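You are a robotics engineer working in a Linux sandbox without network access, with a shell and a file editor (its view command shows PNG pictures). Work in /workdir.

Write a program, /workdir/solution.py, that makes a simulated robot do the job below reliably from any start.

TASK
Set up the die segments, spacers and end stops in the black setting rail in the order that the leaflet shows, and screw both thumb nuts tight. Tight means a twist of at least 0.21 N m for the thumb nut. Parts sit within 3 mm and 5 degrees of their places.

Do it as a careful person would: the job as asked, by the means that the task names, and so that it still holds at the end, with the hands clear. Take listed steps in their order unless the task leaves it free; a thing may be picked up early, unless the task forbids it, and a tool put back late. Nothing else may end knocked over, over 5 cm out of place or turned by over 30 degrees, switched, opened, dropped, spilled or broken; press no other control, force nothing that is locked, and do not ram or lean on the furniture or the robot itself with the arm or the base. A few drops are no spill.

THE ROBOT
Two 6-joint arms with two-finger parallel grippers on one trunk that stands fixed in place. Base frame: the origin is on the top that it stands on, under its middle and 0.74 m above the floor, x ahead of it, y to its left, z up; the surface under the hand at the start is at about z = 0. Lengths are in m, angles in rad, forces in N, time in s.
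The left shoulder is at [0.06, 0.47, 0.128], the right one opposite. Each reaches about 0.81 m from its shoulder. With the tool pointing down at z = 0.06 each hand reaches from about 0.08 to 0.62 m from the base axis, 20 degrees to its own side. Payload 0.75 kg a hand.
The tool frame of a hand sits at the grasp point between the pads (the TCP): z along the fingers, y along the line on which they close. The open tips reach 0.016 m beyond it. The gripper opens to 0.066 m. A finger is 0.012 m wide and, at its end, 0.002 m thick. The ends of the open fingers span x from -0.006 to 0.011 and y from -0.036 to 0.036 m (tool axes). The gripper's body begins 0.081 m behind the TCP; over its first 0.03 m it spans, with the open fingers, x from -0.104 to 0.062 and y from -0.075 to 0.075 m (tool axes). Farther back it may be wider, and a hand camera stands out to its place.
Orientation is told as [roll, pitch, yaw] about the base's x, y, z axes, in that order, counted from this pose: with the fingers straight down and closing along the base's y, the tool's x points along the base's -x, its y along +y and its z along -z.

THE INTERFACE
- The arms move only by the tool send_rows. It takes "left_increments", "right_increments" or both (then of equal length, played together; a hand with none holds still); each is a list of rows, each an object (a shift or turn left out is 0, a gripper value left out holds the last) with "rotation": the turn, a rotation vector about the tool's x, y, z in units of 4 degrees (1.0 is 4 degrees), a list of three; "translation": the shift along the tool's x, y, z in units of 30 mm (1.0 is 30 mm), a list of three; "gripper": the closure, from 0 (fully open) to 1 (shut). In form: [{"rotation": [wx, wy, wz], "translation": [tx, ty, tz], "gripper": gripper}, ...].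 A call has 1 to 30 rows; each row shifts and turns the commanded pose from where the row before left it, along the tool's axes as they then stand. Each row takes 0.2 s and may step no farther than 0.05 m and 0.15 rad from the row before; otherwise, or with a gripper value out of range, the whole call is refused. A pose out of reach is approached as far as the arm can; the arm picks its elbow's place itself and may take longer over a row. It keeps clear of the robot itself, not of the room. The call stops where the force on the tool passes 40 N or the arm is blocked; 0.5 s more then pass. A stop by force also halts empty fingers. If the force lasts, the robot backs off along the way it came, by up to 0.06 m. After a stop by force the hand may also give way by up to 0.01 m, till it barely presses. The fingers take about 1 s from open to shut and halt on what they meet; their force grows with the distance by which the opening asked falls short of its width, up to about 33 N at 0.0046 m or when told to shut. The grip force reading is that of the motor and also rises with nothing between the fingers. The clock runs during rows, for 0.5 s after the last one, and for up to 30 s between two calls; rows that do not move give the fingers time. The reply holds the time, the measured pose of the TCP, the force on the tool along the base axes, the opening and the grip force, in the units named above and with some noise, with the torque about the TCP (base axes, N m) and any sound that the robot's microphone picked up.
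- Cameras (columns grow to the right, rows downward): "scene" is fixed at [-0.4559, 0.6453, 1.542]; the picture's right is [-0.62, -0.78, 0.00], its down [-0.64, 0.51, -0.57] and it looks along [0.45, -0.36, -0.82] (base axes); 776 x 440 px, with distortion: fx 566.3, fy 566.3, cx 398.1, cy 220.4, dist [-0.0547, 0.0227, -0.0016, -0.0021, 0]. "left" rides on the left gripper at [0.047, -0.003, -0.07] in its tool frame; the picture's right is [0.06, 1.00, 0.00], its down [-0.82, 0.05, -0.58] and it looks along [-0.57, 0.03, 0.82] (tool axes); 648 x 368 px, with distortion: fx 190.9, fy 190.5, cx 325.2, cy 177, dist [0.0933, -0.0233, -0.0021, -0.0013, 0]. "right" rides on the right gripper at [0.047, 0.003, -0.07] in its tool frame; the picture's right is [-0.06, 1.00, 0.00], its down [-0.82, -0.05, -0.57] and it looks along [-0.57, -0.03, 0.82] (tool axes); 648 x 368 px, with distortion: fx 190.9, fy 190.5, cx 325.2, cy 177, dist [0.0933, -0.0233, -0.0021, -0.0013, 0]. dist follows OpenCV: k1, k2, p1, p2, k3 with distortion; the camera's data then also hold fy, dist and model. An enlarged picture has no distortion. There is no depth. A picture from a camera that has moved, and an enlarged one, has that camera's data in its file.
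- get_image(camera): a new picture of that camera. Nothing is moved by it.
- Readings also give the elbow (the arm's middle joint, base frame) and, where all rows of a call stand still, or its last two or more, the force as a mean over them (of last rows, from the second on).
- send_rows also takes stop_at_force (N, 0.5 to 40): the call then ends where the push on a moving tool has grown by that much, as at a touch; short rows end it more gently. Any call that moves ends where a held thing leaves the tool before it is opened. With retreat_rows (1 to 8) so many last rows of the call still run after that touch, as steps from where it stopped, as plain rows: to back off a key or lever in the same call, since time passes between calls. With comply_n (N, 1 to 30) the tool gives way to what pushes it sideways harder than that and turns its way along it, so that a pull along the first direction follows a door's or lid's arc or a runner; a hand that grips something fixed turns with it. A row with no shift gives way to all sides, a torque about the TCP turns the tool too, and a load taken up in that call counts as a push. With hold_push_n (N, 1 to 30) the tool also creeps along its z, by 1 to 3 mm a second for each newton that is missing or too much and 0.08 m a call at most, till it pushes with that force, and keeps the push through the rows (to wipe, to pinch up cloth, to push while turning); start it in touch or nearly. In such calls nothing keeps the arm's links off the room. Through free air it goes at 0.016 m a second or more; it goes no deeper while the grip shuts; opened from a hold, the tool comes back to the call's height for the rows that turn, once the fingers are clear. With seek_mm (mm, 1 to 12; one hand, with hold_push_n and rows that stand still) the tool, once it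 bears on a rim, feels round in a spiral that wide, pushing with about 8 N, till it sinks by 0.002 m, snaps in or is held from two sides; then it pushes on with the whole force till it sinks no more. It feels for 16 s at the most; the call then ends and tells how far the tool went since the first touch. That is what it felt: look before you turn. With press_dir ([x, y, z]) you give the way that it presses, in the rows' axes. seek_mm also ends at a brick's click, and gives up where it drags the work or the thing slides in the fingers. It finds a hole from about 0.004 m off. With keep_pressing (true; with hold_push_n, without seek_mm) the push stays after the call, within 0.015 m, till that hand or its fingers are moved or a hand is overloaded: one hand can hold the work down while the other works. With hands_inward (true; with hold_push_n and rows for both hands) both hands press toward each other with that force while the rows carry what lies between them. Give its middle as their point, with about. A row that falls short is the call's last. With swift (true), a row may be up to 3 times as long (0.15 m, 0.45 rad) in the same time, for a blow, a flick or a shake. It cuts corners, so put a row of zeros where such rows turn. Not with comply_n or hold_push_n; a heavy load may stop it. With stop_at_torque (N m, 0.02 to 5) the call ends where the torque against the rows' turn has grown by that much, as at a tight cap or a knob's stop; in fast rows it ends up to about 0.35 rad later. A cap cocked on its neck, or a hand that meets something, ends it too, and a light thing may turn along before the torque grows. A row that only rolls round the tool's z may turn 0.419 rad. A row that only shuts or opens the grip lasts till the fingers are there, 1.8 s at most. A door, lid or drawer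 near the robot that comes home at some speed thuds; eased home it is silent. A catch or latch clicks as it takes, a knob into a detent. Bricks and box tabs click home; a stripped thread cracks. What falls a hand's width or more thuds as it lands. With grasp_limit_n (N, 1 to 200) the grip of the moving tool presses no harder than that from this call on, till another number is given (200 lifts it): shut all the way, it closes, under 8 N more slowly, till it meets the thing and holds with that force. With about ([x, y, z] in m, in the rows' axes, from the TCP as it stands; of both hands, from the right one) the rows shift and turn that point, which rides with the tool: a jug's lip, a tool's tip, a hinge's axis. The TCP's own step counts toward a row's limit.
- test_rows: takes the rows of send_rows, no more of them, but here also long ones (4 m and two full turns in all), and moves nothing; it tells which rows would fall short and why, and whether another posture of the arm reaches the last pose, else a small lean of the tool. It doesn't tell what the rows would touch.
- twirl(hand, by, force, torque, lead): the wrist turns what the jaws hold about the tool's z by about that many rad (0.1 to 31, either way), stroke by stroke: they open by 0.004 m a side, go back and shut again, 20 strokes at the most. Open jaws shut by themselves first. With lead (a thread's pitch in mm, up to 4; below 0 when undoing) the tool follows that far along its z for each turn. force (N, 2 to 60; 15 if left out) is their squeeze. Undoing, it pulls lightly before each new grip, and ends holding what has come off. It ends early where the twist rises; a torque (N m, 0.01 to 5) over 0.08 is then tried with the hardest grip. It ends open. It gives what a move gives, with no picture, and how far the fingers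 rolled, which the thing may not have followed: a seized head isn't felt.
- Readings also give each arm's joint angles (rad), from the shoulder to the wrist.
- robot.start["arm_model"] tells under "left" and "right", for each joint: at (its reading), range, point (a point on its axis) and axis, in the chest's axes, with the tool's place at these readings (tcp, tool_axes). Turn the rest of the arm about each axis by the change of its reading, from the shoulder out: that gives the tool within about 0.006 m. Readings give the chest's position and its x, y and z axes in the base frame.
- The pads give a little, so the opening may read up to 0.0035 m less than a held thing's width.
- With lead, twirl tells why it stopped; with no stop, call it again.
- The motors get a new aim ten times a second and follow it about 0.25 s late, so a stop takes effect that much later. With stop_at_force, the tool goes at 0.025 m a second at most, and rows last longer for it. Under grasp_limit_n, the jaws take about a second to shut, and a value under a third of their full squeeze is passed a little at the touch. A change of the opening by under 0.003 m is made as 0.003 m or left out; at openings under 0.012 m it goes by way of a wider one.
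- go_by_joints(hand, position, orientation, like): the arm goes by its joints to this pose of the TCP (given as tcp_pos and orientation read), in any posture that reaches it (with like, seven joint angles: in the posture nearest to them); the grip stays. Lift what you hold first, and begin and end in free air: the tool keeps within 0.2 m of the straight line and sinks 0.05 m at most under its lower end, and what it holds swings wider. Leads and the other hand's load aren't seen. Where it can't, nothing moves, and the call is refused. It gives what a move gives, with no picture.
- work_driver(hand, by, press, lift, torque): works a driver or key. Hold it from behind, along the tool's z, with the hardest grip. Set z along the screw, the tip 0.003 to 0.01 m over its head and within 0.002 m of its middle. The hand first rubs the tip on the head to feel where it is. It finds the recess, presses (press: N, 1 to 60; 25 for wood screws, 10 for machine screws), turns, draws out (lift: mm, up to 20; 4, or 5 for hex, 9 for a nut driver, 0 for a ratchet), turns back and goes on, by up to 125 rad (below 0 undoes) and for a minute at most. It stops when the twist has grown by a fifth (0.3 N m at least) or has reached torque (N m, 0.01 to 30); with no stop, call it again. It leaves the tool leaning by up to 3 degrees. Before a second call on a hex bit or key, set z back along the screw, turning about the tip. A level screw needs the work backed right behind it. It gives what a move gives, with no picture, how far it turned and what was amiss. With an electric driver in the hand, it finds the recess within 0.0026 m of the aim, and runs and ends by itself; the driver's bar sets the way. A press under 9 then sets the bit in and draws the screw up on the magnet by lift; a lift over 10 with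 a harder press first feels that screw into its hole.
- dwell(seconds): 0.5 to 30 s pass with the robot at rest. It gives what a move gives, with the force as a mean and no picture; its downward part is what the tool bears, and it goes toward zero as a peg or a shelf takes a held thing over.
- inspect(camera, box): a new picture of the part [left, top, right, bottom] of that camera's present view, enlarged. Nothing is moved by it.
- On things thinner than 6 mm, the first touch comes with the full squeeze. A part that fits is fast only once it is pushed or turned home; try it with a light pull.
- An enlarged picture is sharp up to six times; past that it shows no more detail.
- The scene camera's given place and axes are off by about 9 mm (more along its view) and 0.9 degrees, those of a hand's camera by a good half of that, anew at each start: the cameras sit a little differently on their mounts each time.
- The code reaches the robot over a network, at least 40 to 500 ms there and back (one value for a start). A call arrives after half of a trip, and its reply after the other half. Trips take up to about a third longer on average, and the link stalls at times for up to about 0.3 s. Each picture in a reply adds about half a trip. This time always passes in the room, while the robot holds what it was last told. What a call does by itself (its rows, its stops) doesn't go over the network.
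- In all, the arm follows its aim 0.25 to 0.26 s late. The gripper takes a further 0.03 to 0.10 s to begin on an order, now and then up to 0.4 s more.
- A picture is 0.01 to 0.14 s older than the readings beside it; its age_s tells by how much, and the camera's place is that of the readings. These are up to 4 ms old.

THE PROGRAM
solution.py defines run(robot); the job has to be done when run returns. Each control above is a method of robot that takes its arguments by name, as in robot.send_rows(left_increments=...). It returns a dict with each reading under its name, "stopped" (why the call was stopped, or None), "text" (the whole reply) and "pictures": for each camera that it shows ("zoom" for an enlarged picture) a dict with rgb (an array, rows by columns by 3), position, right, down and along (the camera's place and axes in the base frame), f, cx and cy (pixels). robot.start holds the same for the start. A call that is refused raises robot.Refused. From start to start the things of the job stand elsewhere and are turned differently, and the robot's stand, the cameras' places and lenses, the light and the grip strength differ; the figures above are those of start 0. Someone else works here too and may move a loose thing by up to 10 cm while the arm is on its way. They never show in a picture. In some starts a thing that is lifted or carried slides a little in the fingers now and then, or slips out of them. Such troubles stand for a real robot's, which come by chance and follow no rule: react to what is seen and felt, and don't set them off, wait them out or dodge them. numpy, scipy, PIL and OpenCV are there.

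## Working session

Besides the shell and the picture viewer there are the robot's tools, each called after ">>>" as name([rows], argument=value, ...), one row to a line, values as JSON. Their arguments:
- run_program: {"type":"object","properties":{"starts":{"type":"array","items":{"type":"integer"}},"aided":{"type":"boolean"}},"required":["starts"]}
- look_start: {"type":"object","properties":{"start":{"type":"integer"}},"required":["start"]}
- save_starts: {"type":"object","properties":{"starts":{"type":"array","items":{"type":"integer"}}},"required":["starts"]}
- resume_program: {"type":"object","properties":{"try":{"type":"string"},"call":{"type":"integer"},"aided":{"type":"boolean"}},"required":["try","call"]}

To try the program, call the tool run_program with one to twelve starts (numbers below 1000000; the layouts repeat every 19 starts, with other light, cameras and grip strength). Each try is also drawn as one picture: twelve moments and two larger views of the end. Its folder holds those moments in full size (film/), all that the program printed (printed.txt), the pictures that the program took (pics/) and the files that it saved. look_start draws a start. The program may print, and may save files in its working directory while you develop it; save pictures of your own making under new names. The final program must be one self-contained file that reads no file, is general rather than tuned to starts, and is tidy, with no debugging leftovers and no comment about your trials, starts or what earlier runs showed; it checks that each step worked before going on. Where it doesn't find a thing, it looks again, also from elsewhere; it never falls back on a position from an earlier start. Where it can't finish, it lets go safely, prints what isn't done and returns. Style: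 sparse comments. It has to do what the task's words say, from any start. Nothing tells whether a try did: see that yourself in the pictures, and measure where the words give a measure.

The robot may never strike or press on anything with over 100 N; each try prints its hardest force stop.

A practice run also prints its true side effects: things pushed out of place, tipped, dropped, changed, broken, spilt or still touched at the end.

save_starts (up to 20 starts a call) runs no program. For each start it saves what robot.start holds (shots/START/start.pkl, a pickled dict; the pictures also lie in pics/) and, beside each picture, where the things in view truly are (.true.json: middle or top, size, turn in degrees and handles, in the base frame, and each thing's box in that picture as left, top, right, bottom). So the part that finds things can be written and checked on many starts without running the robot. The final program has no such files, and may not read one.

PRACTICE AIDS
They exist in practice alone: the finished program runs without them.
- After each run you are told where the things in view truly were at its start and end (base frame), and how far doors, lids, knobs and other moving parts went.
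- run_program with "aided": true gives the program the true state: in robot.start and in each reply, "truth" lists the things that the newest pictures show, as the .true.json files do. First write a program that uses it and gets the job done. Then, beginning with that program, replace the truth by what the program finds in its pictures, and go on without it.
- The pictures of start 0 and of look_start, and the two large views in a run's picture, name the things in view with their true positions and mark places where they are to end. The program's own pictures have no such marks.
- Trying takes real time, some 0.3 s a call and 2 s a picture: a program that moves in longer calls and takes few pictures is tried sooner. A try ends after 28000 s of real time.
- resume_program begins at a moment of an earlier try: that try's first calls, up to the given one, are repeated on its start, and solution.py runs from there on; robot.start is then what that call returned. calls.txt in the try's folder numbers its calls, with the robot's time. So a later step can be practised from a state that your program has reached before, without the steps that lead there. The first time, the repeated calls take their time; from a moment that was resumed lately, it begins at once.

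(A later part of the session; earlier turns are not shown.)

>>> run_program(starts=[479,485,487,495,500,507,508])

```text
start 479: the program ran to its end; ended at 1248 s after 787 calls; force stops 0; side effects: none; picture: runs/052_start479/film.png
truly, at the start (base frame, m): end stop middle [0.318, 0.412, 0.047], turned -90.0 degrees; long yellow die segment middle [0.41, 0.519, 0.031], turned 28.0 degrees; short yellow die segment middle [0.317, 0.349, 0.044], turned -90.0 degrees; middle yellow die segment middle [0.238, 0.409, 0.031], turned 94.0 degrees; spacer block middle [0.207, 0.173, 0.022], turned 128.0 degrees; middle blue die segment middle [0.413, 0.021, 0.031], turned -82.0 degrees; long blue die segment middle [0.467, 0.488, 0.031], turned 79.0 degrees; short blue die segment middle [0.402, 0.371, 0.044], turned -90.0 degrees; spacer block middle [0.359, -0.349, 0.026], turned 90.0 degrees; short green die segment middle [0.317, -0.408, 0.044], turned -90.0 degrees; middle green die segment middle [0.435, -0.168, 0.031], turned -166.0 degrees; long green die segment middle [0.237, -0.217, 0.031], turned 21.0 degrees; end stop middle [0.318, -0.472, 0.047], turned -90.0 degrees; thumb nut middle [0.29, -0.051, 0.009], turned 55.0 degrees; thumb nut middle [0.509, -0.4, 0.009], turned 13.0 degrees; longest yellow die segment middle [0.402, 0.302, 0.044], turned -90.0 degrees
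truly, at the end (base frame, m): end stop middle [0.36, 0.13, 0.047], turned -90.0 degrees; long yellow die segment middle [0.36, 0.091, 0.044], turned -90.0 degrees; short yellow die segment middle [0.36, 0.063, 0.044], turned -90.0 degrees; middle yellow die segment middle [0.36, 0.043, 0.044], turned 90.0 degrees; spacer block middle [0.36, 0.021, 0.035], turned -90.0 degrees; middle blue die segment middle [0.36, -0.002, 0.044], turned -90.0 degrees; long blue die segment middle [0.36, -0.034, 0.044], turned -90.0 degrees; short blue die segment middle [0.36, -0.062, 0.044], turned 90.0 degrees; spacer block middle [0.36, -0.079, 0.035], turned 90.0 degrees; short green die segment middle [0.36, -0.097, 0.044], turned -90.0 degrees; middle green die segment middle [0.36, -0.119, 0.044], turned 90.0 degrees; long green die segment middle [0.36, -0.151, 0.044], turned -90.0 degrees; end stop middle [0.36, -0.191, 0.047], turned -90.0 degrees; thumb nut middle [0.36, 0.13, 0.083], turned 76.0 degrees; thumb nut middle [0.36, -0.19, 0.083], turned 115.0 degrees; longest green die segment middle [0.403, -0.46, 0.044], turned -90.0 degrees
Looking again: the thumb nut is not where it was
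The thumb nut holds a twist of 0.39 N m.
Looking again: the left arm: stopped in row 6 (left hand): the held thing left the tool; the commanded pose is now the measured one
Looking again: the right arm: stopped in row 7 (right hand): the held thing left the tool; the commanded pose is now the measured one
The thumb nut holds a twist of 0.38 N m.
All parts are in their places and both thumb nuts are tight.

start 485: the program ran to its end; ended at 990 s after 634 calls; force stops 0; side effects: none; picture: runs/052_start485/film.png
truly, at the start (base frame, m): end stop middle [0.267, 0.462, 0.047], turned -90.0 degrees; long yellow die segment middle [0.265, 0.168, 0.031], turned 180.0 degrees; short yellow die segment middle [0.267, 0.399, 0.044], turned -90.0 degrees; middle yellow die segment middle [0.156, 0.256, 0.031], turned -14.0 degrees; spacer block middle [0.302, 0.52, 0.022], turned 48.0 degrees; middle blue die segment middle [0.116, -0.139, 0.031], turned 31.0 degrees; long blue die segment middle [0.377, -0.015, 0.031], turned 10.0 degrees; short blue die segment middle [0.352, 0.421, 0.044], turned -90.0 degrees; spacer block middle [0.137, -0.214, 0.022], turned 49.0 degrees; short green die segment middle [0.268, -0.358, 0.044], turned -90.0 degrees; middle green die segment middle [0.168, -0.152, 0.031], turned 27.0 degrees; long green die segment middle [0.413, -0.077, 0.013], turned -95.0 degrees; end stop middle [0.268, -0.422, 0.047], turned -90.0 degrees; thumb nut middle [0.171, 0.098, 0.009], turned -22.0 degrees; thumb nut middle [0.377, 0.173, 0.009], turned 16.0 degrees; longest blue die segment middle [0.353, -0.287, 0.044], turned -90.0 degrees
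truly, at the end (base frame, m): end stop middle [0.31, 0.179, 0.047], turned -90.0 degrees; long yellow die segment middle [0.31, 0.14, 0.044], turned -90.0 degrees; short yellow die segment middle [0.31, 0.112, 0.044], turned -90.0 degrees; middle yellow die segment middle [0.31, 0.092, 0.044], turned -90.0 degrees; spacer block middle [0.31, 0.07, 0.035], turned -90.0 degrees; middle blue die segment middle [0.31, 0.047, 0.044], turned 90.0 degrees; long blue die segment middle [0.31, 0.015, 0.044], turned 90.0 degrees; short blue die segment middle [0.31, -0.013, 0.044], turned -90.0 degrees; spacer block middle [0.31, -0.03, 0.035], turned 90.0 degrees; short green die segment middle [0.31, -0.048, 0.044], turned 90.0 degrees; middle green die segment middle [0.31, -0.068, 0.044], turned -90.0 degrees; long green die segment middle [0.31, -0.101, 0.044], turned 90.0 degrees; end stop middle [0.311, -0.14, 0.047], turned 90.0 degrees; thumb nut middle [0.31, -0.14, 0.083], turned -131.0 degrees; thumb nut middle [0.31, 0.18, 0.083], turned 49.0 degrees; longest green die segment middle [0.353, -0.41, 0.044], turned -90.0 degrees
The thumb nut holds a twist of 0.41 N m.
The thumb nut holds a twist of 0.43 N m.
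All parts are in their places and both thumb nuts are tight.

start 487: the program ran to its end; ended at 1116 s after 724 calls; force stops 0; side effects: none; picture: runs/052_start487/film.png
truly, at the start (base frame, m): end stop middle [0.317, 0.412, 0.047], turned -90.0 degrees; long yellow die segment middle [0.379, 0.508, 0.031], turned 148.0 degrees; short yellow die segment middle [0.317, 0.349, 0.044], turned -90.0 degrees; middle yellow die segment middle [0.272, -0.025, 0.031], turned -137.0 degrees; spacer block middle [0.237, 0.36, 0.022], turned -120.0 degrees; middle blue die segment middle [0.429, -0.063, 0.031], turned 93.0 degrees; long blue die segment middle [0.263, 0.089, 0.012], turned 90.0 degrees; short blue die segment middle [0.402, 0.371, 0.044], turned -90.0 degrees; spacer block middle [0.263, -0.172, 0.01], turned 73.0 degrees; short green die segment middle [0.318, -0.408, 0.044], turned -90.0 degrees; middle green die segment middle [0.267, -0.226, 0.031], turned 45.0 degrees; long green die segment middle [0.183, -0.014, 0.031], turned 127.0 degrees; end stop middle [0.318, -0.472, 0.047], turned -90.0 degrees; thumb nut middle [0.192, -0.139, 0.009], turned -111.0 degrees; thumb nut middle [0.261, -0.127, 0.009], turned -24.0 degrees; longest blue die segment middle [0.403, -0.337, 0.044], turned -90.0 degrees
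truly, at the end (base frame, m): end stop middle [0.36, 0.13, 0.047], turned -90.0 degrees; long yellow die segment middle [0.36, 0.09, 0.044], turned 90.0 degrees; short yellow die segment middle [0.36, 0.062, 0.044], turned -90.0 degrees; middle yellow die segment middle [0.36, 0.042, 0.044], turned 90.0 degrees; spacer block middle [0.36, 0.02, 0.035], turned 90.0 degrees; middle blue die segment middle [0.36, -0.003, 0.044], turned 90.0 degrees; long blue die segment middle [0.36, -0.035, 0.044], turned 90.0 degrees; short blue die segment middle [0.36, -0.063, 0.044], turned -90.0 degrees; spacer block middle [0.36, -0.081, 0.035], turned -90.0 degrees; short green die segment middle [0.36, -0.099, 0.044], turned 90.0 degrees; middle green die segment middle [0.36, -0.119, 0.044], turned -90.0 degrees; long green die segment middle [0.36, -0.151, 0.044], turned -90.0 degrees; end stop middle [0.36, -0.19, 0.047], turned -90.0 degrees; thumb nut middle [0.36, -0.19, 0.083], turned -68.0 degrees; thumb nut middle [0.36, 0.13, 0.083], turned -29.0 degrees; longest green die segment middle [0.403, -0.46, 0.044], turned -90.0 degrees
The thumb nut holds a twist of 0.38 N m.
Looking again: the left arm: stopped in row 5 (left hand): the held thing left the tool; the commanded pose is now the measured one
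The thumb nut holds a twist of 0.41 N m.
All parts are in their places and both thumb nuts are tight.

start 495: the program ran to its end; ended at 952 s after 629 calls; force stops 0; side effects: none; picture: runs/052_start495/film.png
truly, at the start (base frame, m): end stop middle [0.268, 0.412, 0.047], turned -90.0 degrees; long yellow die segment middle [0.211, 0.398, 0.031], turned 29.0 degrees; short yellow die segment middle [0.267, 0.349, 0.044], turned -90.0 degrees; middle yellow die segment middle [0.265, 0.496, 0.031], turned 149.0 degrees; spacer block middle [0.222, 0.236, 0.022], turned 170.0 degrees; middle blue die segment middle [0.186, 0.003, 0.031], turned -140.0 degrees; long blue die segment middle [0.166, 0.294, 0.031], turned 131.0 degrees; short blue die segment middle [0.352, 0.371, 0.044], turned -90.0 degrees; spacer block middle [0.197, -0.24, 0.022], turned 53.0 degrees; short green die segment middle [0.267, -0.408, 0.044], turned -90.0 degrees; middle green die segment middle [0.191, -0.422, 0.031], turned -86.0 degrees; long green die segment middle [0.391, -0.194, 0.031], turned -168.0 degrees; end stop middle [0.268, -0.472, 0.047], turned -90.0 degrees; thumb nut middle [0.253, -0.029, 0.009], turned 178.0 degrees; longest yellow die segment middle [0.352, 0.302, 0.044], turned -90.0 degrees; leaflet middle [0.533, -0.034, 0.133], turned -92.0 degrees
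truly, at the end (base frame, m): end stop middle [0.31, 0.13, 0.047], turned 90.0 degrees; long yellow die segment middle [0.31, 0.092, 0.044], turned -90.0 degrees; short yellow die segment middle [0.31, 0.064, 0.044], turned -90.0 degrees; middle yellow die segment middle [0.31, 0.044, 0.044], turned 90.0 degrees; spacer block middle [0.31, 0.021, 0.035], turned 90.0 degrees; middle blue die segment middle [0.31, -0.002, 0.044], turned -90.0 degrees; long blue die segment middle [0.31, -0.034, 0.044], turned 90.0 degrees; short blue die segment middle [0.31, -0.062, 0.044], turned -90.0 degrees; spacer block middle [0.31, -0.08, 0.035], turned 90.0 degrees; short green die segment middle [0.31, -0.097, 0.044], turned 90.0 degrees; middle green die segment middle [0.31, -0.117, 0.044], turned 90.0 degrees; long green die segment middle [0.31, -0.151, 0.044], turned -90.0 degrees; end stop middle [0.31, -0.19, 0.047], turned -90.0 degrees; thumb nut middle [0.31, -0.19, 0.083], turned -131.0 degrees; thumb nut middle [0.31, 0.13, 0.083], turned -171.0 degrees; longest green die segment middle [0.353, -0.46, 0.044], turned -90.0 degrees
The thumb nut holds a twist of 0.45 N m.
The thumb nut holds a twist of 0.43 N m.
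All parts are in their places and both thumb nuts are tight.

start 500: the program ran to its end; ended at 1450 s after 870 calls; force stops 0; side effects: none; picture: runs/052_start500/film.png
truly, at the start (base frame, m): end stop middle [0.317, 0.512, 0.047], turned -90.0 degrees; long yellow die segment middle [0.266, 0.001, 0.031], turned -26.0 degrees; short yellow die segment middle [0.317, 0.449, 0.044], turned -90.0 degrees; middle yellow die segment middle [0.279, 0.105, 0.031], turned 35.0 degrees; spacer block middle [0.321, 0.215, 0.022], turned -89.0 degrees; middle blue die segment middle [0.437, -0.09, 0.031], turned 134.0 degrees; long blue die segment middle [0.473, 0.314, 0.031], turned -56.0 degrees; short blue die segment middle [0.402, 0.471, 0.044], turned -90.0 degrees; spacer block middle [0.474, 0.015, 0.022], turned -33.0 degrees; short green die segment middle [0.318, -0.308, 0.044], turned -90.0 degrees; middle green die segment middle [0.198, -0.103, 0.031], turned 22.0 degrees; long green die segment middle [0.257, -0.332, 0.031], turned 149.0 degrees; end stop middle [0.318, -0.372, 0.047], turned -90.0 degrees; thumb nut middle [0.196, 0.115, 0.009], turned -92.0 degrees; thumb nut middle [0.434, 0.116, 0.009], turned -101.0 degrees; longest blue die segment middle [0.403, -0.237, 0.044], turned -90.0 degrees
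truly, at the end (base frame, m): end stop middle [0.36, 0.229, 0.047], turned 90.0 degrees; long yellow die segment middle [0.36, 0.191, 0.044], turned -90.0 degrees; short yellow die segment middle [0.36, 0.163, 0.044], turned -90.0 degrees; middle yellow die segment middle [0.36, 0.143, 0.044], turned 90.0 degrees; spacer block middle [0.36, 0.019, 0.035], turned -90.0 degrees; middle blue die segment middle [0.36, 0.098, 0.044], turned 90.0 degrees; long blue die segment middle [0.36, 0.064, 0.044], turned -90.0 degrees; short blue die segment middle [0.36, 0.037, 0.044], turned -90.0 degrees; spacer block middle [0.36, 0.121, 0.035], turned 90.0 degrees; short green die segment middle [0.36, 0.002, 0.044], turned 90.0 degrees; middle green die segment middle [0.36, -0.018, 0.044], turned 90.0 degrees; long green die segment middle [0.36, -0.051, 0.044], turned 90.0 degrees; end stop middle [0.36, -0.089, 0.047], turned 90.0 degrees; thumb nut middle [0.36, 0.23, 0.083], turned -131.0 degrees; thumb nut middle [0.36, -0.09, 0.083], turned -85.0 degrees; longest yellow die segment middle [0.402, 0.402, 0.044], turned -90.0 degrees
Looking again: the left arm: stopped in row 8 (left hand): the held thing left the tool; the commanded pose is now the measured one
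The thumb nut holds a twist of 0.39 N m.
Looking again: the right arm: stopped in row 5 (right hand): the held thing left the tool; the commanded pose is now the measured one
Looking again: the end stop cannot be put anywhere
Looking again: the thumb nut is not where it was
Looking again: the fingers missed the thumb nut
Looking again: the thumb nut is not where it was
The thumb nut holds a twist of 0.40 N m.
All parts are in their places and both thumb nuts are tight.

start 507: the program ran to its end; ended at 1627 s after 964 calls; force stops 0; side effects: none; picture: runs/052_start507/film.png
truly, at the start (base frame, m): end stop middle [0.317, 0.512, 0.047], turned -90.0 degrees; long yellow die segment middle [0.224, 0.136, 0.031], turned 59.0 degrees; short yellow die segment middle [0.317, 0.449, 0.044], turned -90.0 degrees; middle yellow die segment middle [0.317, 0.153, 0.031], turned -3.0 degrees; spacer block middle [0.224, 0.337, 0.022], turned -91.0 degrees; middle blue die segment middle [0.496, -0.171, 0.031], turned -46.0 degrees; long blue die segment middle [0.263, 0.27, 0.031], turned 119.0 degrees; short blue die segment middle [0.402, 0.471, 0.044], turned -90.0 degrees; spacer block middle [0.278, -0.083, 0.022], turned 119.0 degrees; short green die segment middle [0.318, -0.308, 0.044], turned -90.0 degrees; middle green die segment middle [0.267, -0.264, 0.031], turned 28.0 degrees; long green die segment middle [0.21, -0.303, 0.031], turned 167.0 degrees; end stop middle [0.318, -0.372, 0.047], turned -90.0 degrees; thumb nut middle [0.461, 0.142, 0.009], turned -12.0 degrees; thumb nut middle [0.432, -0.046, 0.009], turned -63.0 degrees; longest blue die segment middle [0.403, -0.237, 0.044], turned -90.0 degrees
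truly, at the end (base frame, m): end stop middle [0.36, 0.229, 0.047], turned 90.0 degrees; long yellow die segment middle [0.36, 0.191, 0.044], turned 90.0 degrees; short yellow die segment middle [0.36, 0.164, 0.044], turned 90.0 degrees; middle yellow die segment middle [0.36, 0.144, 0.044], turned -90.0 degrees; spacer block middle [0.36, 0.121, 0.035], turned 90.0 degrees; middle blue die segment middle [0.36, 0.099, 0.044], turned -90.0 degrees; long blue die segment middle [0.36, 0.066, 0.044], turned 90.0 degrees; short blue die segment middle [0.36, 0.039, 0.044], turned -90.0 degrees; spacer block middle [0.36, 0.021, 0.035], turned 90.0 degrees; short green die segment middle [0.36, 0.002, 0.044], turned -90.0 degrees; middle green die segment middle [0.36, -0.018, 0.044], turned 89.0 degrees; long green die segment middle [0.36, -0.051, 0.044], turned 90.0 degrees; end stop middle [0.36, -0.09, 0.047], turned 90.0 degrees; thumb nut middle [0.36, 0.23, 0.083], turned -118.0 degrees; thumb nut middle [0.36, -0.09, 0.083], turned -142.0 degrees; longest yellow die segment middle [0.402, 0.402, 0.044], turned -90.0 degrees
The thumb nut holds a twist of 0.39 N m.
The thumb nut holds a twist of 0.43 N m.
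Looking again: the green 25 mm die segment is not where it was
Looking again: the green 25 mm die segment is not where it was
Looking again: the green 25 mm die segment is not where it was
All parts are in their places and both thumb nuts are tight.

start 508: the program ran to its end; ended at 1610 s after 984 calls; force stops 0; side effects: none; picture: runs/052_start508/film.png
truly, at the start (base frame, m): end stop middle [0.267, 0.462, 0.047], turned -90.0 degrees; long yellow die segment middle [0.422, 0.04, 0.031], turned -178.0 degrees; short yellow die segment middle [0.267, 0.399, 0.044], turned -90.0 degrees; middle yellow die segment middle [0.423, 0.327, 0.031], turned -90.0 degrees; spacer block middle [0.165, 0.359, 0.022], turned -87.0 degrees; middle blue die segment middle [0.177, -0.123, 0.031], turned 159.0 degrees; long blue die segment middle [0.401, 0.163, 0.031], turned -16.0 degrees; short blue die segment middle [0.352, 0.421, 0.044], turned -90.0 degrees; spacer block middle [0.365, -0.174, 0.01], turned -123.0 degrees; short green die segment middle [0.268, -0.358, 0.044], turned -90.0 degrees; middle green die segment middle [0.163, -0.071, 0.031], turned -30.0 degrees; long green die segment middle [0.136, 0.06, 0.031], turned -15.0 degrees; end stop middle [0.268, -0.422, 0.047], turned -90.0 degrees; thumb nut middle [0.181, 0.158, 0.009], turned 127.0 degrees; thumb nut middle [0.239, -0.039, 0.009], turned -58.0 degrees; longest yellow die segment middle [0.352, 0.352, 0.044], turned -90.0 degrees
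truly, at the end (base frame, m): end stop middle [0.31, 0.179, 0.047], turned 90.0 degrees; long yellow die segment middle [0.31, 0.141, 0.044], turned -90.0 degrees; short yellow die segment middle [0.31, 0.114, 0.044], turned -90.0 degrees; middle yellow die segment middle [0.31, 0.094, 0.044], turned -90.0 degrees; spacer block middle [0.31, 0.071, 0.035], turned -90.0 degrees; middle blue die segment middle [0.31, 0.049, 0.044], turned 90.0 degrees; long blue die segment middle [0.31, 0.016, 0.044], turned -90.0 degrees; short blue die segment middle [0.31, -0.011, 0.044], turned 90.0 degrees; spacer block middle [0.31, -0.029, 0.035], turned 90.0 degrees; short green die segment middle [0.31, -0.046, 0.044], turned -90.0 degrees; middle green die segment middle [0.31, -0.068, 0.044], turned -90.0 degrees; long green die segment middle [0.31, -0.1, 0.044], turned -90.0 degrees; end stop middle [0.31, -0.14, 0.047], turned -90.0 degrees; thumb nut middle [0.31, 0.18, 0.083], turned 77.0 degrees; thumb nut middle [0.31, -0.14, 0.083], turned 33.0 degrees; longest green die segment middle [0.353, -0.41, 0.044], turned -90.0 degrees
The thumb nut holds a twist of 0.45 N m.
Looking again: the left arm: stopped in row 5 (left hand): the held thing left the tool; the commanded pose is now the measured one
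Looking again: the left arm: stopped in row 7 (left hand): the held thing left the tool; the commanded pose is now the measured one
Looking again: the right arm: stopped in row 5 (right hand): the held thing left the tool; the commanded pose is now the measured one
Looking again: the right arm: stopped in row 5 (right hand): the held thing left the tool; the commanded pose is now the measured one
Looking again: the right arm: stopped in row 8 (right hand): the held thing left the tool; the commanded pose is now the measured one
The thumb nut holds a twist of 0.42 N m.
All parts are in their places and both thumb nuts are tight.
```

View /workdir/runs/052_start507/film.png

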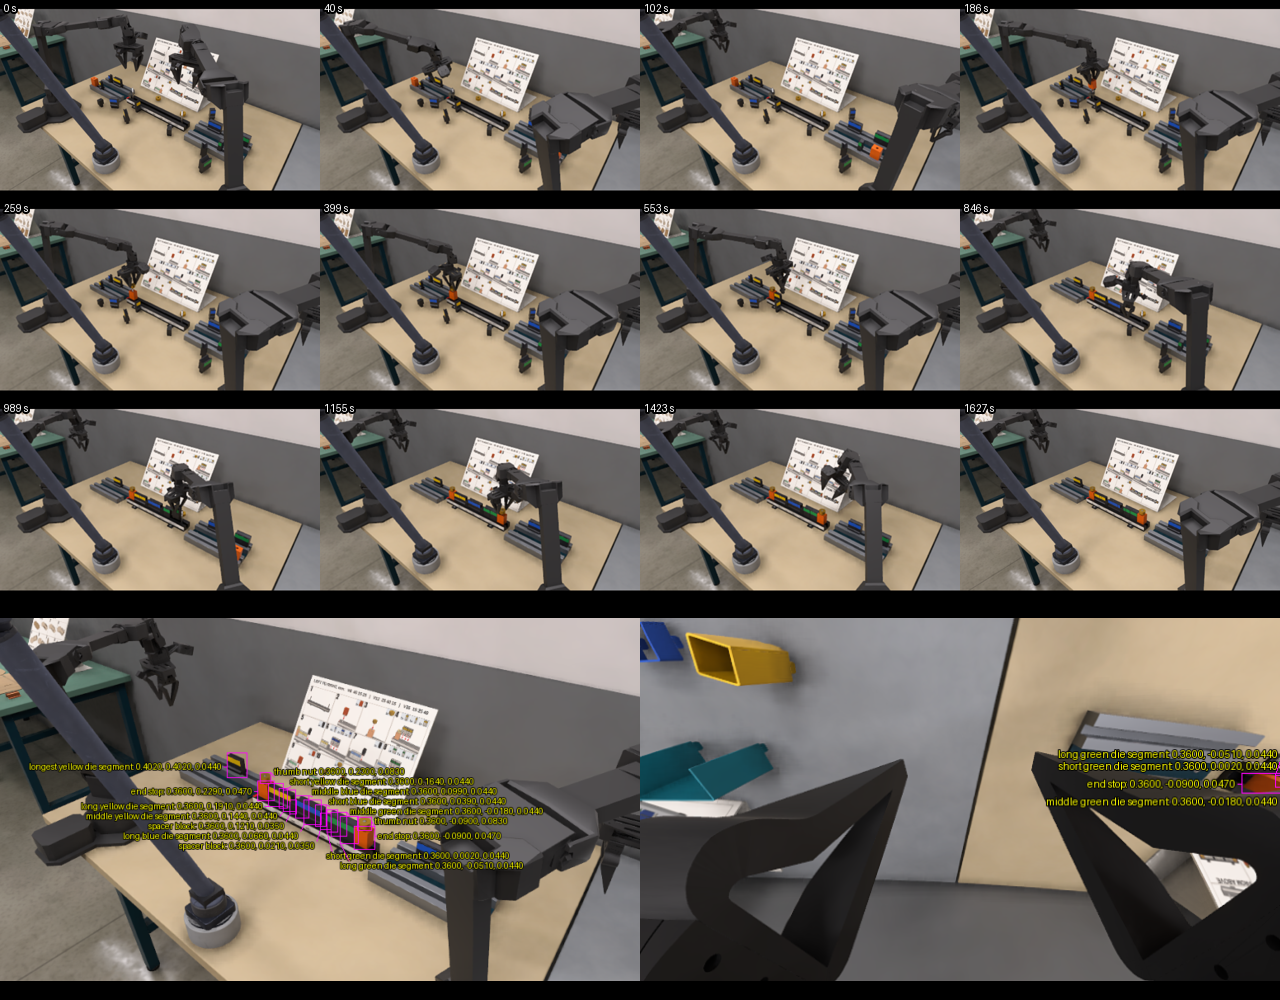

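```bash
cd /workdir && sed -n 1440,2059p solution.py
```

```text
        """Where the part in the arm's hand is best taken, and whether that is home."""
        grip = inv(arm.held.T)[None]
        direct = np.where(self.due, self.home_costs(arm, grip)[:, 0], np.inf)
        if direct.min() > REGRIP_COST + 2:
            spots, remaining, _ = self.stages
            staged = np.vstack([self.costs(arm, places, self.turns @ grip) for places in spots])
            staged += np.minimum(remaining, 99)[:, None]
            if staged.min() < direct.min():
                return np.concatenate(np.concatenate(spots)[:, None] @ self.turns)[staged.argmin()], False
        if not np.isfinite(direct.min()):
            raise Failed(f"the {self.shape.name} cannot be put anywhere")
        return self.homes[direct.argmin()], True


# ---------------------------------------------------------------- keeping track of the table

def above(arm, tool):
    """A pose over the given one in which the hand and its load clear everything on the table."""
    points = hand_cloud(FULL_OPENING)
    if arm.held:
        points = np.r_[points, at(arm.held.T, arm.held.shape.cloud)]
    for _ in range(2):
        tool = arm.eased(pose(max(CARRY_HEIGHT - at(tool, points)[:, 2].min(), 0) * EZ) @ tool)
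    return tool


class Bench:
    """What stands where, and the arms' ways round it."""

    def __init__(self, robot, wanted):
        self.arms = left, right = Arm(robot, "left"), Arm(robot, "right")
        left.other, right.other = right, left
        self.wanted, self.fixed, self.parts, self.strangers = wanted, [], [], []

    def explore(self):
        """Calibrates both arms and finds out what is on the table."""
        left, right = self.arms
        right.swing(station(right, 340, *PARK))
        seen = {arm: calibrate(arm) for arm in self.arms}
        for arm, views in seen.items():
            for view in views:
                arm.register(view)
        views = seen[left] + seen[right]
        post = Body(POST, pose((left.cal.base @ inv(left.shoulder))[:3, 3] * (1, 1, 0)))
        self.fixed = [RAIL, *RACKS, find_leaflet(views), post, left.at_base(PEDESTAL), right.at_base(PEDESTAL)]
        self.search(views)

    def known(self, but=None):
        return [body for body in self.fixed + self.parts if body is not but]

    def obstacles(self, but=None):
        strangers = [Body(STRANGER, pose(middle * (1, 1, 0))) for middle, mass in self.strangers
                     if mass > 200 and not (but and but.distance(middle[None]) < 8)]
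        return self.known(but) + strangers + [arm.at_base(KEEP_OUT) for arm in self.arms]

    def missing(self):
        return list(self.wanted - Counter(part.shape for part in self.parts))

    def nearest_arm(self, part):
        return min(self.arms, key=lambda arm: norm(arm.base - part.middle))

    def rise(self, arm):
        tool = arm.tool
        top = above(arm, tool)
        height = top[2, 3] - tool[2, 3]
        if height > 8:
            arm.glide(backed_off(tool, min(height, 30)), top, pace=20)

    def park(self, arm):
        if np.abs(arm.q - arm.park).max() > 0.1:
            self.travel(arm, arm.cal.tool(arm.park), alone=False)

    def travel(self, arm, tool, alone=True):
        if alone:
            self.park(arm.other)
        self.rise(arm)
        goal, obstacles = arm.cal.joints(tool), self.obstacles() + arm.other.bodies()
        points = hand_cloud(FULL_OPENING)
        if arm.held:
            points = np.r_[points, at(arm.held.T, arm.held.shape.cloud)]

        def worth(detour):
            tools = np.array([arm.cal.tool(q) for q in arc(arm.q, goal, 30, detour)])
            gaps = clearances(placed(tools, points), obstacles).min(1)
            return -(np.maximum(18 - gaps, 0) ** 2).sum() - 0.1 * norm(detour)

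        detours = ((0, 0, 0), (-50, 0, 20), (-110, 0, 50), (-170, 0, 110), (70, 0, 30))
        arm.swing(goal, max(detours, key=worth))

    def viewpoints(self, arm, point):
        """Costs, tool poses and directions from which the arm can look at a point."""
        camera = arm.cal.camera_in_tool[:3, 3]
        ray = unit((8, 0, 16) - camera)
        tools, directions = [], []
        for heading, slope, yaw in lattice(np.arange(0, 360, 30), [48, 68], np.arange(0, 360, 30)) * DEG:
            direction, R = turn(y=-slope, z=heading)[:, 0], turn(z=yaw) @ DOWN
            R = rot(unit(np.cross(direction, R @ ray)) * np.arccos(-direction @ R @ ray)) @ R
            tools.append(pose(point + 235 * direction - R @ camera, R))
            directions.append(direction)
        tools = np.array(tools)
        points = placed(tools, hand_cloud(FULL_OPENING))
        safe = (clearances(points, self.obstacles() + arm.other.bodies()) > 22).all(1) & (points[..., 2] > 105).all(1)
        cost = np.where(safe, arm.strain(tools) + np.arccos(np.clip(-tools[:, 2, 2], -1, 1)), np.inf)
        for body in self.fixed[3:]:
            cost[body.hides(point + 10 * EZ, point + 235 * np.array(directions))] += 3
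        return cost, tools, np.array(directions)

    def look_round(self, point, count=3):
        """Wide and enlarged views of a point from several sides."""
        options = {arm: self.viewpoints(arm, point) for arm in self.arms}
        arm = max(self.arms, key=lambda arm: (options[arm][0] < 2.5).sum())
        cost, tools, directions = options[arm]
        views = []
        while len(views) < 2 * count and np.isfinite(cost.min()):
            best = (cost + 0.2 * norm(rotvec(tools @ inv(arm.tool)))).argmin()
            self.travel(arm, tools[best])
            views += [arm.photo(), arm.photo(point, 55)]
            likeness = directions @ directions[best]
            cost = np.where(likeness > np.cos(22 * DEG), np.inf, cost + 4 * np.maximum(likeness - 0.6, 0))
        return views

    def survey(self):
        views = []
        for arm in self.arms:
            self.park(arm.other)
            self.park(arm)
            for place in SURVEY[::-1]:
                self.travel(arm, arm.cal.tool(station(arm, (arm.shoulder @ inv(arm.cal.base))[0, 3], *place)))
                views.append(arm.photo())
        return views

    def vanished(self, views):
        """Forgets the parts in whose place the views show bare table, and gives them."""
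        tables = [(view, paints(view.rgb, view.table)["table"]) for view in views if view.valid is not None]
        gone = []
        for part in self.parts:
            core = part.middle + 0.5 * (at(part.T, part.shape.cloud[::4]) - part.middle)
            shares = [look_up(table, view.project(core[view.sees(core)])).sum() / len(core)
                      for view, table in tables if norm(part.middle - view.eye) < 450]
            if max(shares, default=0) > 0.6:
                gone.append(part)
        self.parts = [part for part in self.parts if part not in gone]
        return gone

    def admit(self, part):
        alike = [other for other in self.parts if other.shape is part.shape]
        if len(alike) >= max(self.wanted[part.shape], 1):
            self.parts.remove(min(alike, key=lambda other: norm(other.middle - part.middle)))
        self.parts.append(part)

    def take_stock(self, views):
        """Identifies what the views show beyond the known things; notes the rest as strangers."""
        self.vanished(views)
        wide = [view for view in views if view.valid is not None]
        for least in (150, 30):
            cells, weights = find_lumps(wide, self.known(), self.arms[0].base[1] - 40)
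            self.strangers = []
            while len(cells) and (lump := densest(cells, weights))[1] > least:
                matters = self.missing() or lump[1] > 150
                part = identify(lump[0], views, self.known(), PARTS, RESTING) if matters else None
                left = norm(cells[:, :2] - lump[0][:2]) > (8 if part else 25)
                if part:
                    self.admit(part)
                    left &= part.distance(cells) > 12
                else:
                    self.strangers.append(lump)
                cells, weights = cells[left], weights[left]

    def search(self, views, sides=3):
        """Takes stock, and looks more closely at strangers while a part is missing."""
        examined = []
        self.take_stock(views)
        while self.missing() and len(examined) < 5:
            fresh = [middle for middle, _ in self.strangers if all(norm(middle - old) > 15 for old in examined)]
            if not fresh:
                break
            examined.append(fresh[0])
            views = views + self.look_round(fresh[0], sides)
            self.take_stock(views)
            for middle, _ in self.strangers:
                if self.missing() and norm(middle - fresh[0]) < 45:
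                    part = identify(middle, views, self.known(), self.missing(), LEANING)
                    if part:
                        self.admit(part)
                        self.take_stock(views)
                        break


# ---------------------------------------------------------------- the job

LEAFLET_ORDER = (("yellow", (40, 15, 25)), ("blue", (25, 40, 15)), ("green", (15, 25, 40)))
PLAY, SLOT_LEAD, JOINT_GAP, STUD_PLAY = 1.9, 5.0, 0.3, 0.8
THREAD_LENGTH, STROKE, TWIST_AIMED, TWIST_NEEDED = 8.0, 5.4, 0.38, 0.29


class Place:
    """Where a part belongs, by how much to its right it is aimed, and how much room it has on that side."""

    def __init__(self, shape, x, z, bias=0.0, room=np.inf):
        self.shape, self.T, self.bias, self.room = shape, pose((x, 0, z)), bias, room
        self.tight = shape is not NUT

    def error(self, part):
        """The part's offset from this place, and its angle to it."""
        flips = [pose(R=turn(z=yaw)) for yaw in (0, np.pi)]
        angle = np.arccos(min(part.T[2, 2], 1)) if self.shape is NUT else norm(rotvec(part.T @ flips)).min()
        return part.middle - at(self.T, self.shape.middle), angle

    def nearly_holds(self, part):
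        offset, angle = self.error(part)
        return part.shape is self.shape and (np.abs(offset) < (12, 2.5, 2.5)).all() and angle < 4.5 * DEG

    def holds(self, part):
        return self.nearly_holds(part) and -PLAY < self.error(part)[0][0] < min(self.room, PLAY)


def lay_out(order):
    """The places in the rail, in the order in which the leaflet fills them."""
    row = []
    for colour, lengths in order:
        row += [SPACER] * bool(row) + [DIES[colour, length] for length in lengths]
    lengths = np.array([np.ptp(shape.bounds[:, 0]) for shape in row])
    middles = STOP.bounds[1, 0] - STUD_X + np.cumsum(lengths + JOINT_GAP) - lengths / 2
    rooms = STUD_PLAY + JOINT_GAP * np.arange(len(row))[::-1]
    left, right = ([Place(STOP, x, 20), Place(NUT, x, 74)] for x in (-STUD_X, STUD_X))
    return left + [Place(shape, x, 13, 0.5 * room - 0.8, room) for shape, x, room in zip(row, middles, rooms)] + right


def holds(arm):
    least, most = (grip_width(arm.held.shape, inv(arm.held.T), span) for span in (5, 14))
    return least - 4.5 < arm.opening < most + 2.5


def upended(stop, view):
    """Whether an end stop's dark feet show on the face that is taken for its top."""
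    spots = at(stop.T, lattice([-14, -12, 12, 14], [-3, 0, 3], [STOP.bounds[1, 2]]))
    spots = spots[view.sees(spots, [stop])]
    return look_up(paints(view.rgb, view.table)["dark"], view.project(spots)).sum() > max(0.6 * len(spots), 6)


def round_nut(arm, nut, roll):
    """The tool pose that puts the wrist's axis on a nut's."""
    q = arm.cal.joints(pose(nut.T[:3, 3] + 20.5 * EZ, DOWN) @ inv(arm.cal.flange(arm.q)) @ arm.tool)
    return arm.cal.tool(np.r_[q[:5], roll])


def twist_firmly(arm):
    """Turns on in small steps with the full grip; gives the twist that was held over two steps."""
    arm.shut()
    twists, reached = [0.0], 0.0
    while len(twists) < 8 and reached < TWIST_AIMED and twists[-1] > reached - 0.12 and arm.opening > 25:
        arm.roll(0.035)
        twists.append(arm.twist if arm.opening > 25 else 0.0)
        reached = max(reached, np.mean(twists[-2:]))
    return reached


class Job(Bench):
    def __init__(self, robot):
        self.places = lay_out(LEAFLET_ORDER)
        super().__init__(robot, Counter(place.shape for place in self.places))
        self.tried, self.scene = [], np.zeros(3)

    def refit(self, part, views, slack=(3, 3, 0.7, 0.01, 0.01, 0.1)):
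        """Measures a part afresh; tells whether it is still about where it was."""
        fit = Fit(part.shape, part.T, views, self.known(part), slack, (4, 2, 1, 0.6))
        if fit.support > (0.4 if part.shape.colour == "dark" else 0.56) and fit.count > 40:
            part.T = fit.T
            return True
        return False

    def lose(self, part):
        self.parts.remove(part)
        self.scene = part.middle
        raise Failed(f"the {part.shape.name} is not where it was")

    def measure_held(self, arm):
        """Finds how the part sits in the fingers."""
        shape = arm.held.shape
        if not holds(arm):
            raise Failed(f"the {shape.name} is not properly in the fingers")
        guess = Body(shape, arm.tool @ arm.held.T)
        view = arm.photo(guess.middle, 0.85 * shape.radius + 5)
        tool = arm.cal.tool(view.q)
        guess, pad, fits = Body(shape, tool @ arm.held.T), at(tool, PAD_DEPTH * EZ), []
        for slid, tilt in itertools.product((0, 13), (0, 0.7, -0.7, 1.4, -1.4)):
            steps = lattice(spread(-6, 6, 1.5), [0], spread(-7.5, 9, 1.5), [0], tilt + spread(-0.36, 0.36, 0.04), [0])
            moves = backed_off(tool, -slid) @ [nudge(np.eye(4), step, PAD_DEPTH * EZ) for step in steps] @ inv(tool)
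            fits += [Fit(shape, T, [view], (), (3, 0.5, 3, 0.02, 0.1, 0.02), (2, 1.2, 0.7, 0.4), pad, tool[:3, :3])
                     for T in [guess.T] + best_poses(guess, moves, [view], 3.0, 3)]
            fit = max(fits, key=lambda fit: fit.support + 0.03 * (fit is fits[0]))
            if fit.support > 0.55:
                break
        if fit.support < 0.44:
            raise Failed(f"the {shape.name} is not seen in the fingers")
        if shape is STOP and upended(fit, view):
            fit.T = fit.T @ pose((STOP.bounds[1, 2] + FOOT_HEIGHT) * EZ, turn(x=np.pi))
        arm.held = Body(shape, inv(tool) @ fit.T)

    def opening_for(self, part, grip):
        """The opening that leaves the fingers most room on both sides."""
        width, obstacles = grip_width(part.shape, grip), self.obstacles(part)
        return width + max((24, 18, 14, 10, 7, 5), key=lambda extra: min(
            clearances(at(part.T @ grip, hand_cloud(width + extra)), obstacles).min(), 0.7 * extra))

    def take_hold(self, arm, part, grip, seat):
        self.scene = part.middle
        self.tried.append(part.T @ grip)
        self.travel(arm, above(arm, backed_off(part.T @ grip, 32)))
        for gone in self.vanished([arm.photo()]):
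            self.scene = gone.middle
            raise Failed(f"the {gone.shape.name} was moved")
        arm.open(self.opening_for(part, grip))
        arm.glide(backed_off(part.T @ grip, 32), pace=20)
        if not self.refit(part, [arm.photo(part.middle, part.shape.radius + 4)]):
            self.lose(part)
        tool = part.T @ grip
        arm.settle(backed_off(tool, 28), 16 * EZ, 1.5, 4)
        arm.glide(tool, pace=8)
        miss = arm.settle(tool, PAD_DEPTH * EZ, 1.0, 1.5, 6)
        if norm(miss) > 4:
            raise Failed(f"the fingers did not get round the {part.shape.name}")
        arm.shut()
        self.parts.remove(part)
        arm.held = Body(part.shape, inv(seat))
        if not holds(arm):
            arm.open(self.opening_for(part, grip))
            arm.held = None
            raise Failed(f"the fingers missed the {part.shape.name}")
        arm.friction.forget(0.006)

    def release(self, arm):
        """Opens the fingers where the part stands; gives the part."""
        part = Body(arm.held.shape, arm.tool @ arm.held.T)
        arm.open(self.opening_for(part, inv(arm.held.T)))
        arm.held = None
        arm.friction.forget(0.006)
        self.parts.append(part)
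        return part

    def step_back(self, arm, part):
        """Draws the hand off a part and checks how it stands."""
        arm.glide(backed_off(arm.tool, 32))
        if not self.refit(part, [arm.photo(part.middle, part.shape.radius + 4)], (3, 3, 1, 0.03, 0.03, 0.1)):
            self.lose(part)

    def carry(self, arm, route):
        """Takes the held part to just over its destination, planning anew if it slides in the fingers."""
        self.rise(arm)
        self.measure_held(arm)
        for _ in range(3):
            T, home = route.destination(arm)
            gate = pose(SLOT_LEAD * (home and arm.held.shape not in (STOP, NUT)) * EX) @ T
            gate[2, 3] = {STOP: STUD_TOP + 10, NUT: STUD_TOP + 14}.get(arm.held.shape, 86) if home else T[2, 3] + 16
            self.scene, seat = T[:3, 3], arm.held.T
            self.travel(arm, above(arm, gate @ inv(seat)))
            arm.glide(gate @ inv(seat), pace=16)
            self.measure_held(arm)
            if norm(apart(inv(arm.held.T), inv(seat)) / (3, 3, 3, 0.09, 0.09, 0.09)) < 1:
                break
        self.steer(arm, gate, 1.5 if home else 3, 4)
        return T, home

    def steer(self, arm, T, across, height, tries=8, free=True):
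        return arm.settle(T @ inv(arm.held.T), arm.held.T[:3, 3], across, height, tries, free)

    def set_down(self, arm, T):
        self.steer(arm, pose(4 * EZ) @ T, 3, 1.5)
        for depth in (1.5, 3, 4.5):
            arm.glide(pose(-depth * EZ) @ T @ inv(arm.held.T), pace=3, free=False)
            if (arm.tool @ arm.held.T - T)[2, 3] < 0.3:
                break
        part = self.release(arm)
        part.T = pose((part.middle - at(T, part.shape.middle)) * (1, 1, 0)) @ T
        self.step_back(arm, part)

    def enter(self, arm, mouth):
        """Dips the held part lightly into an opening; tells whether it went in."""
        self.steer(arm, pose(3 * EZ) @ mouth, 0.6 if arm.held.shape in (STOP, NUT) else 1.1, 1.8)
        aim = np.array([0, 0, -2.0])
        for attempt in range(7):
            arm.glide(pose(aim) @ mouth @ inv(arm.held.T), pace=2, free=False)
            offset = (arm.tool @ arm.held.T - mouth)[:3, 3]
            if offset[2] < -4 or norm(offset[:2]) > 4.5:
                return norm(offset[:2]) < 4.5
            if attempt > 2 and offset[2] > -1.2 and norm(offset[:2]) < 1:
                break
            aim = np.r_[np.clip(aim - 0.6 * offset, -3, 3)[:2], offset[2] - 4 - min(attempt, 2) / 2]
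        return False

    def slide_home(self, arm, home):
        """Slides the held part along the slot to its place and lets go."""
        lead = 0.0
        for attempt in range(6):
            arm.glide(pose(lead * EX) @ home @ inv(arm.held.T), pace=4, free=False)
            miss = (home - arm.tool @ arm.held.T)[:3, 3]
            if -1 < miss[0] < 0.7 and (miss[2] > -1.5 or attempt):
                break
            lead = np.clip(lead + 0.4 * miss[0], -3, 3)
        part = self.release(arm)
        part.T = pose(-miss[0] * EX) @ home
        self.step_back(arm, part)

    def insert(self, arm, home):
        """Lowers the held part into the rail's slot or over a stud."""
        shape = arm.held.shape
        on_stud = shape in (STOP, NUT)
        to_stud_top = (STUD_TOP - home[2, 3] - FOOT_HEIGHT * (shape is STOP)) * EZ
        mouth = pose(to_stud_top if on_stud else (SLOT_LEAD, 0, 15)) @ home
        inward = unit((arm.base - home[:3, 3]) * (1, 1, 0))
        ring = sorted(circle(1.3, 0, 7) + circle(2.2, 0, 9), key=lambda probe: norm(probe - 0.6 * inward))
        for probe in [0.5 * inward] + ring[:11] if on_stud else np.outer([0, 0, -1, 1, 0], EY):
            arm.glide(pose(probe + 6 * EZ) @ mouth @ inv(arm.held.T))
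            if self.enter(arm, pose(probe) @ mouth):
                break
            arm.glide(pose(12 * EZ) @ mouth @ inv(arm.held.T))
            self.measure_held(arm)
        else:
            raise Failed(f"the {shape.name} does not go in")
        if not on_stud:
            arm.glide(pose((3, 0, 1)) @ home @ inv(arm.held.T), pace=6, free=False)
            return self.slide_home(arm, home)
        rest = pose(THREAD_LENGTH * EZ if shape is NUT else 1.5 * STUD_PLAY * EX) @ home
        miss = self.steer(arm, pose(-EZ) @ rest, 3, 2.5, 4, False)
        if norm(miss[:2]) > 6 or (mouth - arm.tool @ arm.held.T)[2, 3] < 6:
            raise Failed(f"the {shape.name} is not on its stud")
        part = self.release(arm)
        part.T = rest
        self.step_back(arm, part)

    def nut_height(self, arm, nut):
        view = arm.photo(nut.middle, 24)
        T = best_poses(nut, np.array([pose(z * EZ) for z in spread(-6, 6, 0.5)]), [view], 3.0)[0]
        fit = Fit(NUT, T, [view], (), (1, 1, 3, 0.02, 0.02, 0.01), (2, 1, 0.5))
        if fit.support < 0.45:
            self.lose(nut)
        return fit.T[2, 3]

    def surround(self, arm, nut, roll, across):
        """Centres the open fingers on a nut that is on its stud, and measures its height."""
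        arm.open(44)
        arm.roll(roll - arm.q[5])
        axis = (inv(arm.tool) @ arm.cal.flange(arm.q))[:3, 3]
        if norm(arm.settle(round_nut(arm, nut, roll), axis, across, 1.6)) > 4:
            raise Failed("the fingers did not get round the thumb nut")
        nut.T = pose((*nut.T[:2, 3], self.nut_height(arm, nut)))

    def tighten(self, place, nut):
        """Runs a nut down its stud with a light grip, then twists it tight with a firm one."""
        self.scene, nut.T = nut.middle, pose((place.T[0, 3], 0, nut.T[2, 3]))
        arm = self.nearest_arm(nut)
        self.travel(arm, above(arm, round_nut(arm, nut, -STROKE / 2)))
        for _ in range(16):
            self.surround(arm, nut, -STROKE / 2, 1.3)
            left = nut.T[2, 3] - place.T[2, 3]
            squeeze, pace = (14, 0.4) if left > 2.2 else (22, 0.19)
            arm.shut(squeeze)
            stopped = arm.roll(STROKE, pace, stop_at_torque=0.15)
            twists = [0.0]
            while left < (2.5 if stopped else 0.5) and len(twists) < 6 and max(twists) < TWIST_AIMED:
                self.surround(arm, nut, arm.q[5] - np.pi * (arm.q[5] > 1), 0.8)
                twists.append(twist_firmly(arm))
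            if max(twists) > TWIST_NEEDED:
                print(f"The thumb nut holds a twist of {max(twists):.2f} N m.")
                place.tight = True
                arm.open(44)
                return self.step_back(arm, nut)
        raise Failed("the thumb nut does not come tight")

    def worth_trying(self, arm, opening, tool, *onward):
        attempts = sum(norm(apart(tool, old) / (8, 8, 8, 0.3, 0.3, 0.3)) < 1 for old in self.tried)
        return attempts < 2 and arm.allows([above(arm, tool), tool, *onward], opening)

    def move(self, part, place, pickings=Route.pickings, due=True):
        """Takes a part one step on, to its place or to a spot for regripping; tells whether it could be gripped."""
        route = Route(self.arms, part.shape, pose(place.bias * EX) @ place.T, self.obstacles(part), due)
        for arm, grip, seat in itertools.islice(pickings(route, part.T), 60):
            if self.worth_trying(arm, self.opening_for(part, grip), part.T @ grip):
                break
        else:
            return False
        self.take_hold(arm, part, grip, seat)
        if part.shape not in (STOP, NUT) and place.nearly_holds(part) and abs(grip[1, 1]) > 0.9:
            arm.held.T = inv(arm.tool) @ part.T
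            self.slide_home(arm, pose((place.bias - place.error(part)[0][0]) * EX) @ part.T)
        else:
            T, home = self.carry(arm, route)
            (self.insert if home else self.set_down)(arm, T)
        return True

    def clear_round(self, part):
        """Sets aside the nearest of the later parts that crowd this one; tells whether there was one."""
        skin = at(part.T, part.shape.cloud)
        others = {other: later for later in self.unfinished() for other in self.loose_parts(later) if other is not part}
        gaps = {other: other.distance(skin).min() for other in others}
        crowding = [other for other in sorted(gaps, key=gaps.get) if gaps[other] < 50]
        return any(self.move(other, others[other], due=False) for other in crowding)

    def drag_free(self, part):
        """Drags a part that cannot be gripped towards free room."""
        arm, self.scene = self.nearest_arm(part), part.middle
        for tool, way in drags(arm, part, self.obstacles(part)):
            if self.worth_trying(arm, 8, tool, pose(way) @ tool):
                break
        else:
            raise Failed(f"the {part.shape.name} cannot be reached")
        self.tried.append(tool)
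        self.travel(arm, above(arm, tool))
        arm.open(8)
        arm.glide(pose(12 * EZ) @ tool)
        arm.settle(pose(5 * EZ) @ tool, 16 * EZ, 1.5, 2)
        arm.wipe(way)
        self.parts.remove(part)
        self.look_again()

    def fill(self, place):
        part = min(self.loose_parts(place), key=lambda part: (norm(place.error(part)[0]) > 25, part.middle[0]))
        offset, angle = place.error(part)
        if part.shape is NUT and norm(offset[:2]) < 3 and offset[2] < THREAD_LENGTH + 3 and angle < 0.3:
            self.tighten(place, part)
        elif not (self.move(part, place) or self.clear_round(part) or self.move(part, place, Route.cramped_pickings)):
            self.drag_free(part)

    def put_aside(self, arm):
        self.rise(arm)
        spot = min(free_spots(self.arms, self.obstacles()), key=lambda spot: abs(norm(spot - arm.base) - 380))
        tool = arm.eased(pose(spot + 60 * EZ, arm.tool[:3, :3]))
        self.travel(arm, above(arm, tool))
        points = at(tool, np.r_[hand_cloud(FULL_OPENING), at(arm.held.T, arm.held.shape.cloud)])
        with suppress(Failed):
            arm.glide(pose((2 - points[:, 2].min()) * EZ) @ tool, pace=5, free=False, stop_at_force=25)

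    def empty_hands(self):
        """Puts down on the table whatever is still held after a mishap, or lets go of it if it is stuck."""
        for arm in self.arms:
            arm.friction = Friction()
            if arm.held and arm.opening > 6:
                succeeds(partial(self.put_aside, arm), 3)
            if arm.held:
                arm.held, self.scene = None, arm.tool[:3, 3]
                arm.open()
            elif arm.opening < 40:
                arm.open(arm.opening + 12)
            self.rise(arm)

    def look_again(self):
        self.search(self.look_round(np.r_[self.scene[:2], 30]))
        if self.missing():
            self.search(self.survey())

    def audit(self):
        """Measures all that stands in the rail afresh."""
        views = [view for x in (-125, -42, 42, 125) for view in self.look_round(np.array([x, 0, 55.0]), 1)]
        for part in [part for part in self.parts if any(place.holds(part) for place in self.places)]:
            if not self.refit(part, views[1::2], (2, 1, 1, 0.03, 0.03, 0.03)):
                self.lose(part)

    def unfinished(self):
        return [place for place in self.places if not (place.tight and any(map(place.holds, self.parts)))]

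    def loose_parts(self, place):
        return [part for part in self.parts if part.shape is place.shape
                and not any(other.nearly_holds(part) for other in self.places if other is not place)]

    def work(self):
        """Fills the places in turn, with an audit before the row is closed and one at the end."""
        troubled, audited, fewest, patience = False, False, np.inf, 1
        while patience > 0:
            due = self.unfinished()
            if len(due) < fewest:
                fewest, patience, self.tried = len(due), 30, []
            patience -= 1
            try:
                if troubled:
                    self.empty_hands()
                    self.look_again()
                    troubled = False
                elif due in ([], self.places[-2:]) and not audited:
                    self.audit()
                    audited = True
                elif not due:
                    return
                elif self.loose_parts(due[0]):
                    audited = False
                    self.fill(due[0])
                else:
                    print(f"Looking again: the {due[0].shape.name} has not been found")
                    self.search(self.survey(), 6)
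                    patience -= 9
            except MISHAPS as trouble:
                print(f"Looking again: {trouble}")
                troubled = True
        raise Failed("no more headway is made")

    def wind_up(self):
        self.empty_hands()
        for arm in self.arms:
            self.park(arm)


def succeeds(step, attempts):
    for _ in range(attempts):
        try:
            step()
            return True
        except MISHAPS as trouble:
            print(f"Broken off: {trouble}")
    return False


def run(robot):
    cv2.setNumThreads(1)
    job = Job(robot)
    if succeeds(job.explore, 3):
        succeeds(job.work, 1)
        succeeds(job.wind_up, 3)
    for place in job.unfinished():
        print(f"Not done: item {job.places.index(place) + 1} of {len(job.places)}, the {place.shape.name}")
    if not job.unfinished():
        print("All parts are in their places and both thumb nuts are tight.")
```

```bash
cd /workdir && ls runs/052_start507 runs/052_start508/film | head -40; echo; grep -n "stop_at_torque" runs/052_start507/calls.txt | tail -2 | cut -c1-200; echo; tail -n 5 runs/052_start507/calls.txt | cut -c1-220; ls runs/052_start507/pics | tail -8; ls runs/052_start508/pics | tail -16
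```

```text
runs/052_start507:
calls.txt
film
film.png
pics
printed.txt
solution.py

runs/052_start508/film:
00_0s.png
01_40s.png
02_103s.png
03_186s.png
04_265s.png
05_372s.png
06_570s.png
07_787s.png
08_969s.png
09_1137s.png
10_1400s.png
11_1610s.png


960 1616.2 s send_rows
961 1620.6 s send_rows
962 1620.9 s get_image
963 1621.2 s inspect
964 1626.4 s send_rows
994_right.json
994_right.png
995_zoom.json
995_zoom.png
997_right.json
997_right.png
998_zoom.json
998_zoom.png
949_zoom.json
949_zoom.png
958_zoom.json
958_zoom.png
964_zoom.json
964_zoom.png
971_zoom.json
971_zoom.png
977_zoom.json
977_zoom.png
983_zoom.json
983_zoom.png
989_zoom.json
989_zoom.png
996_zoom.json
996_zoom.png
```

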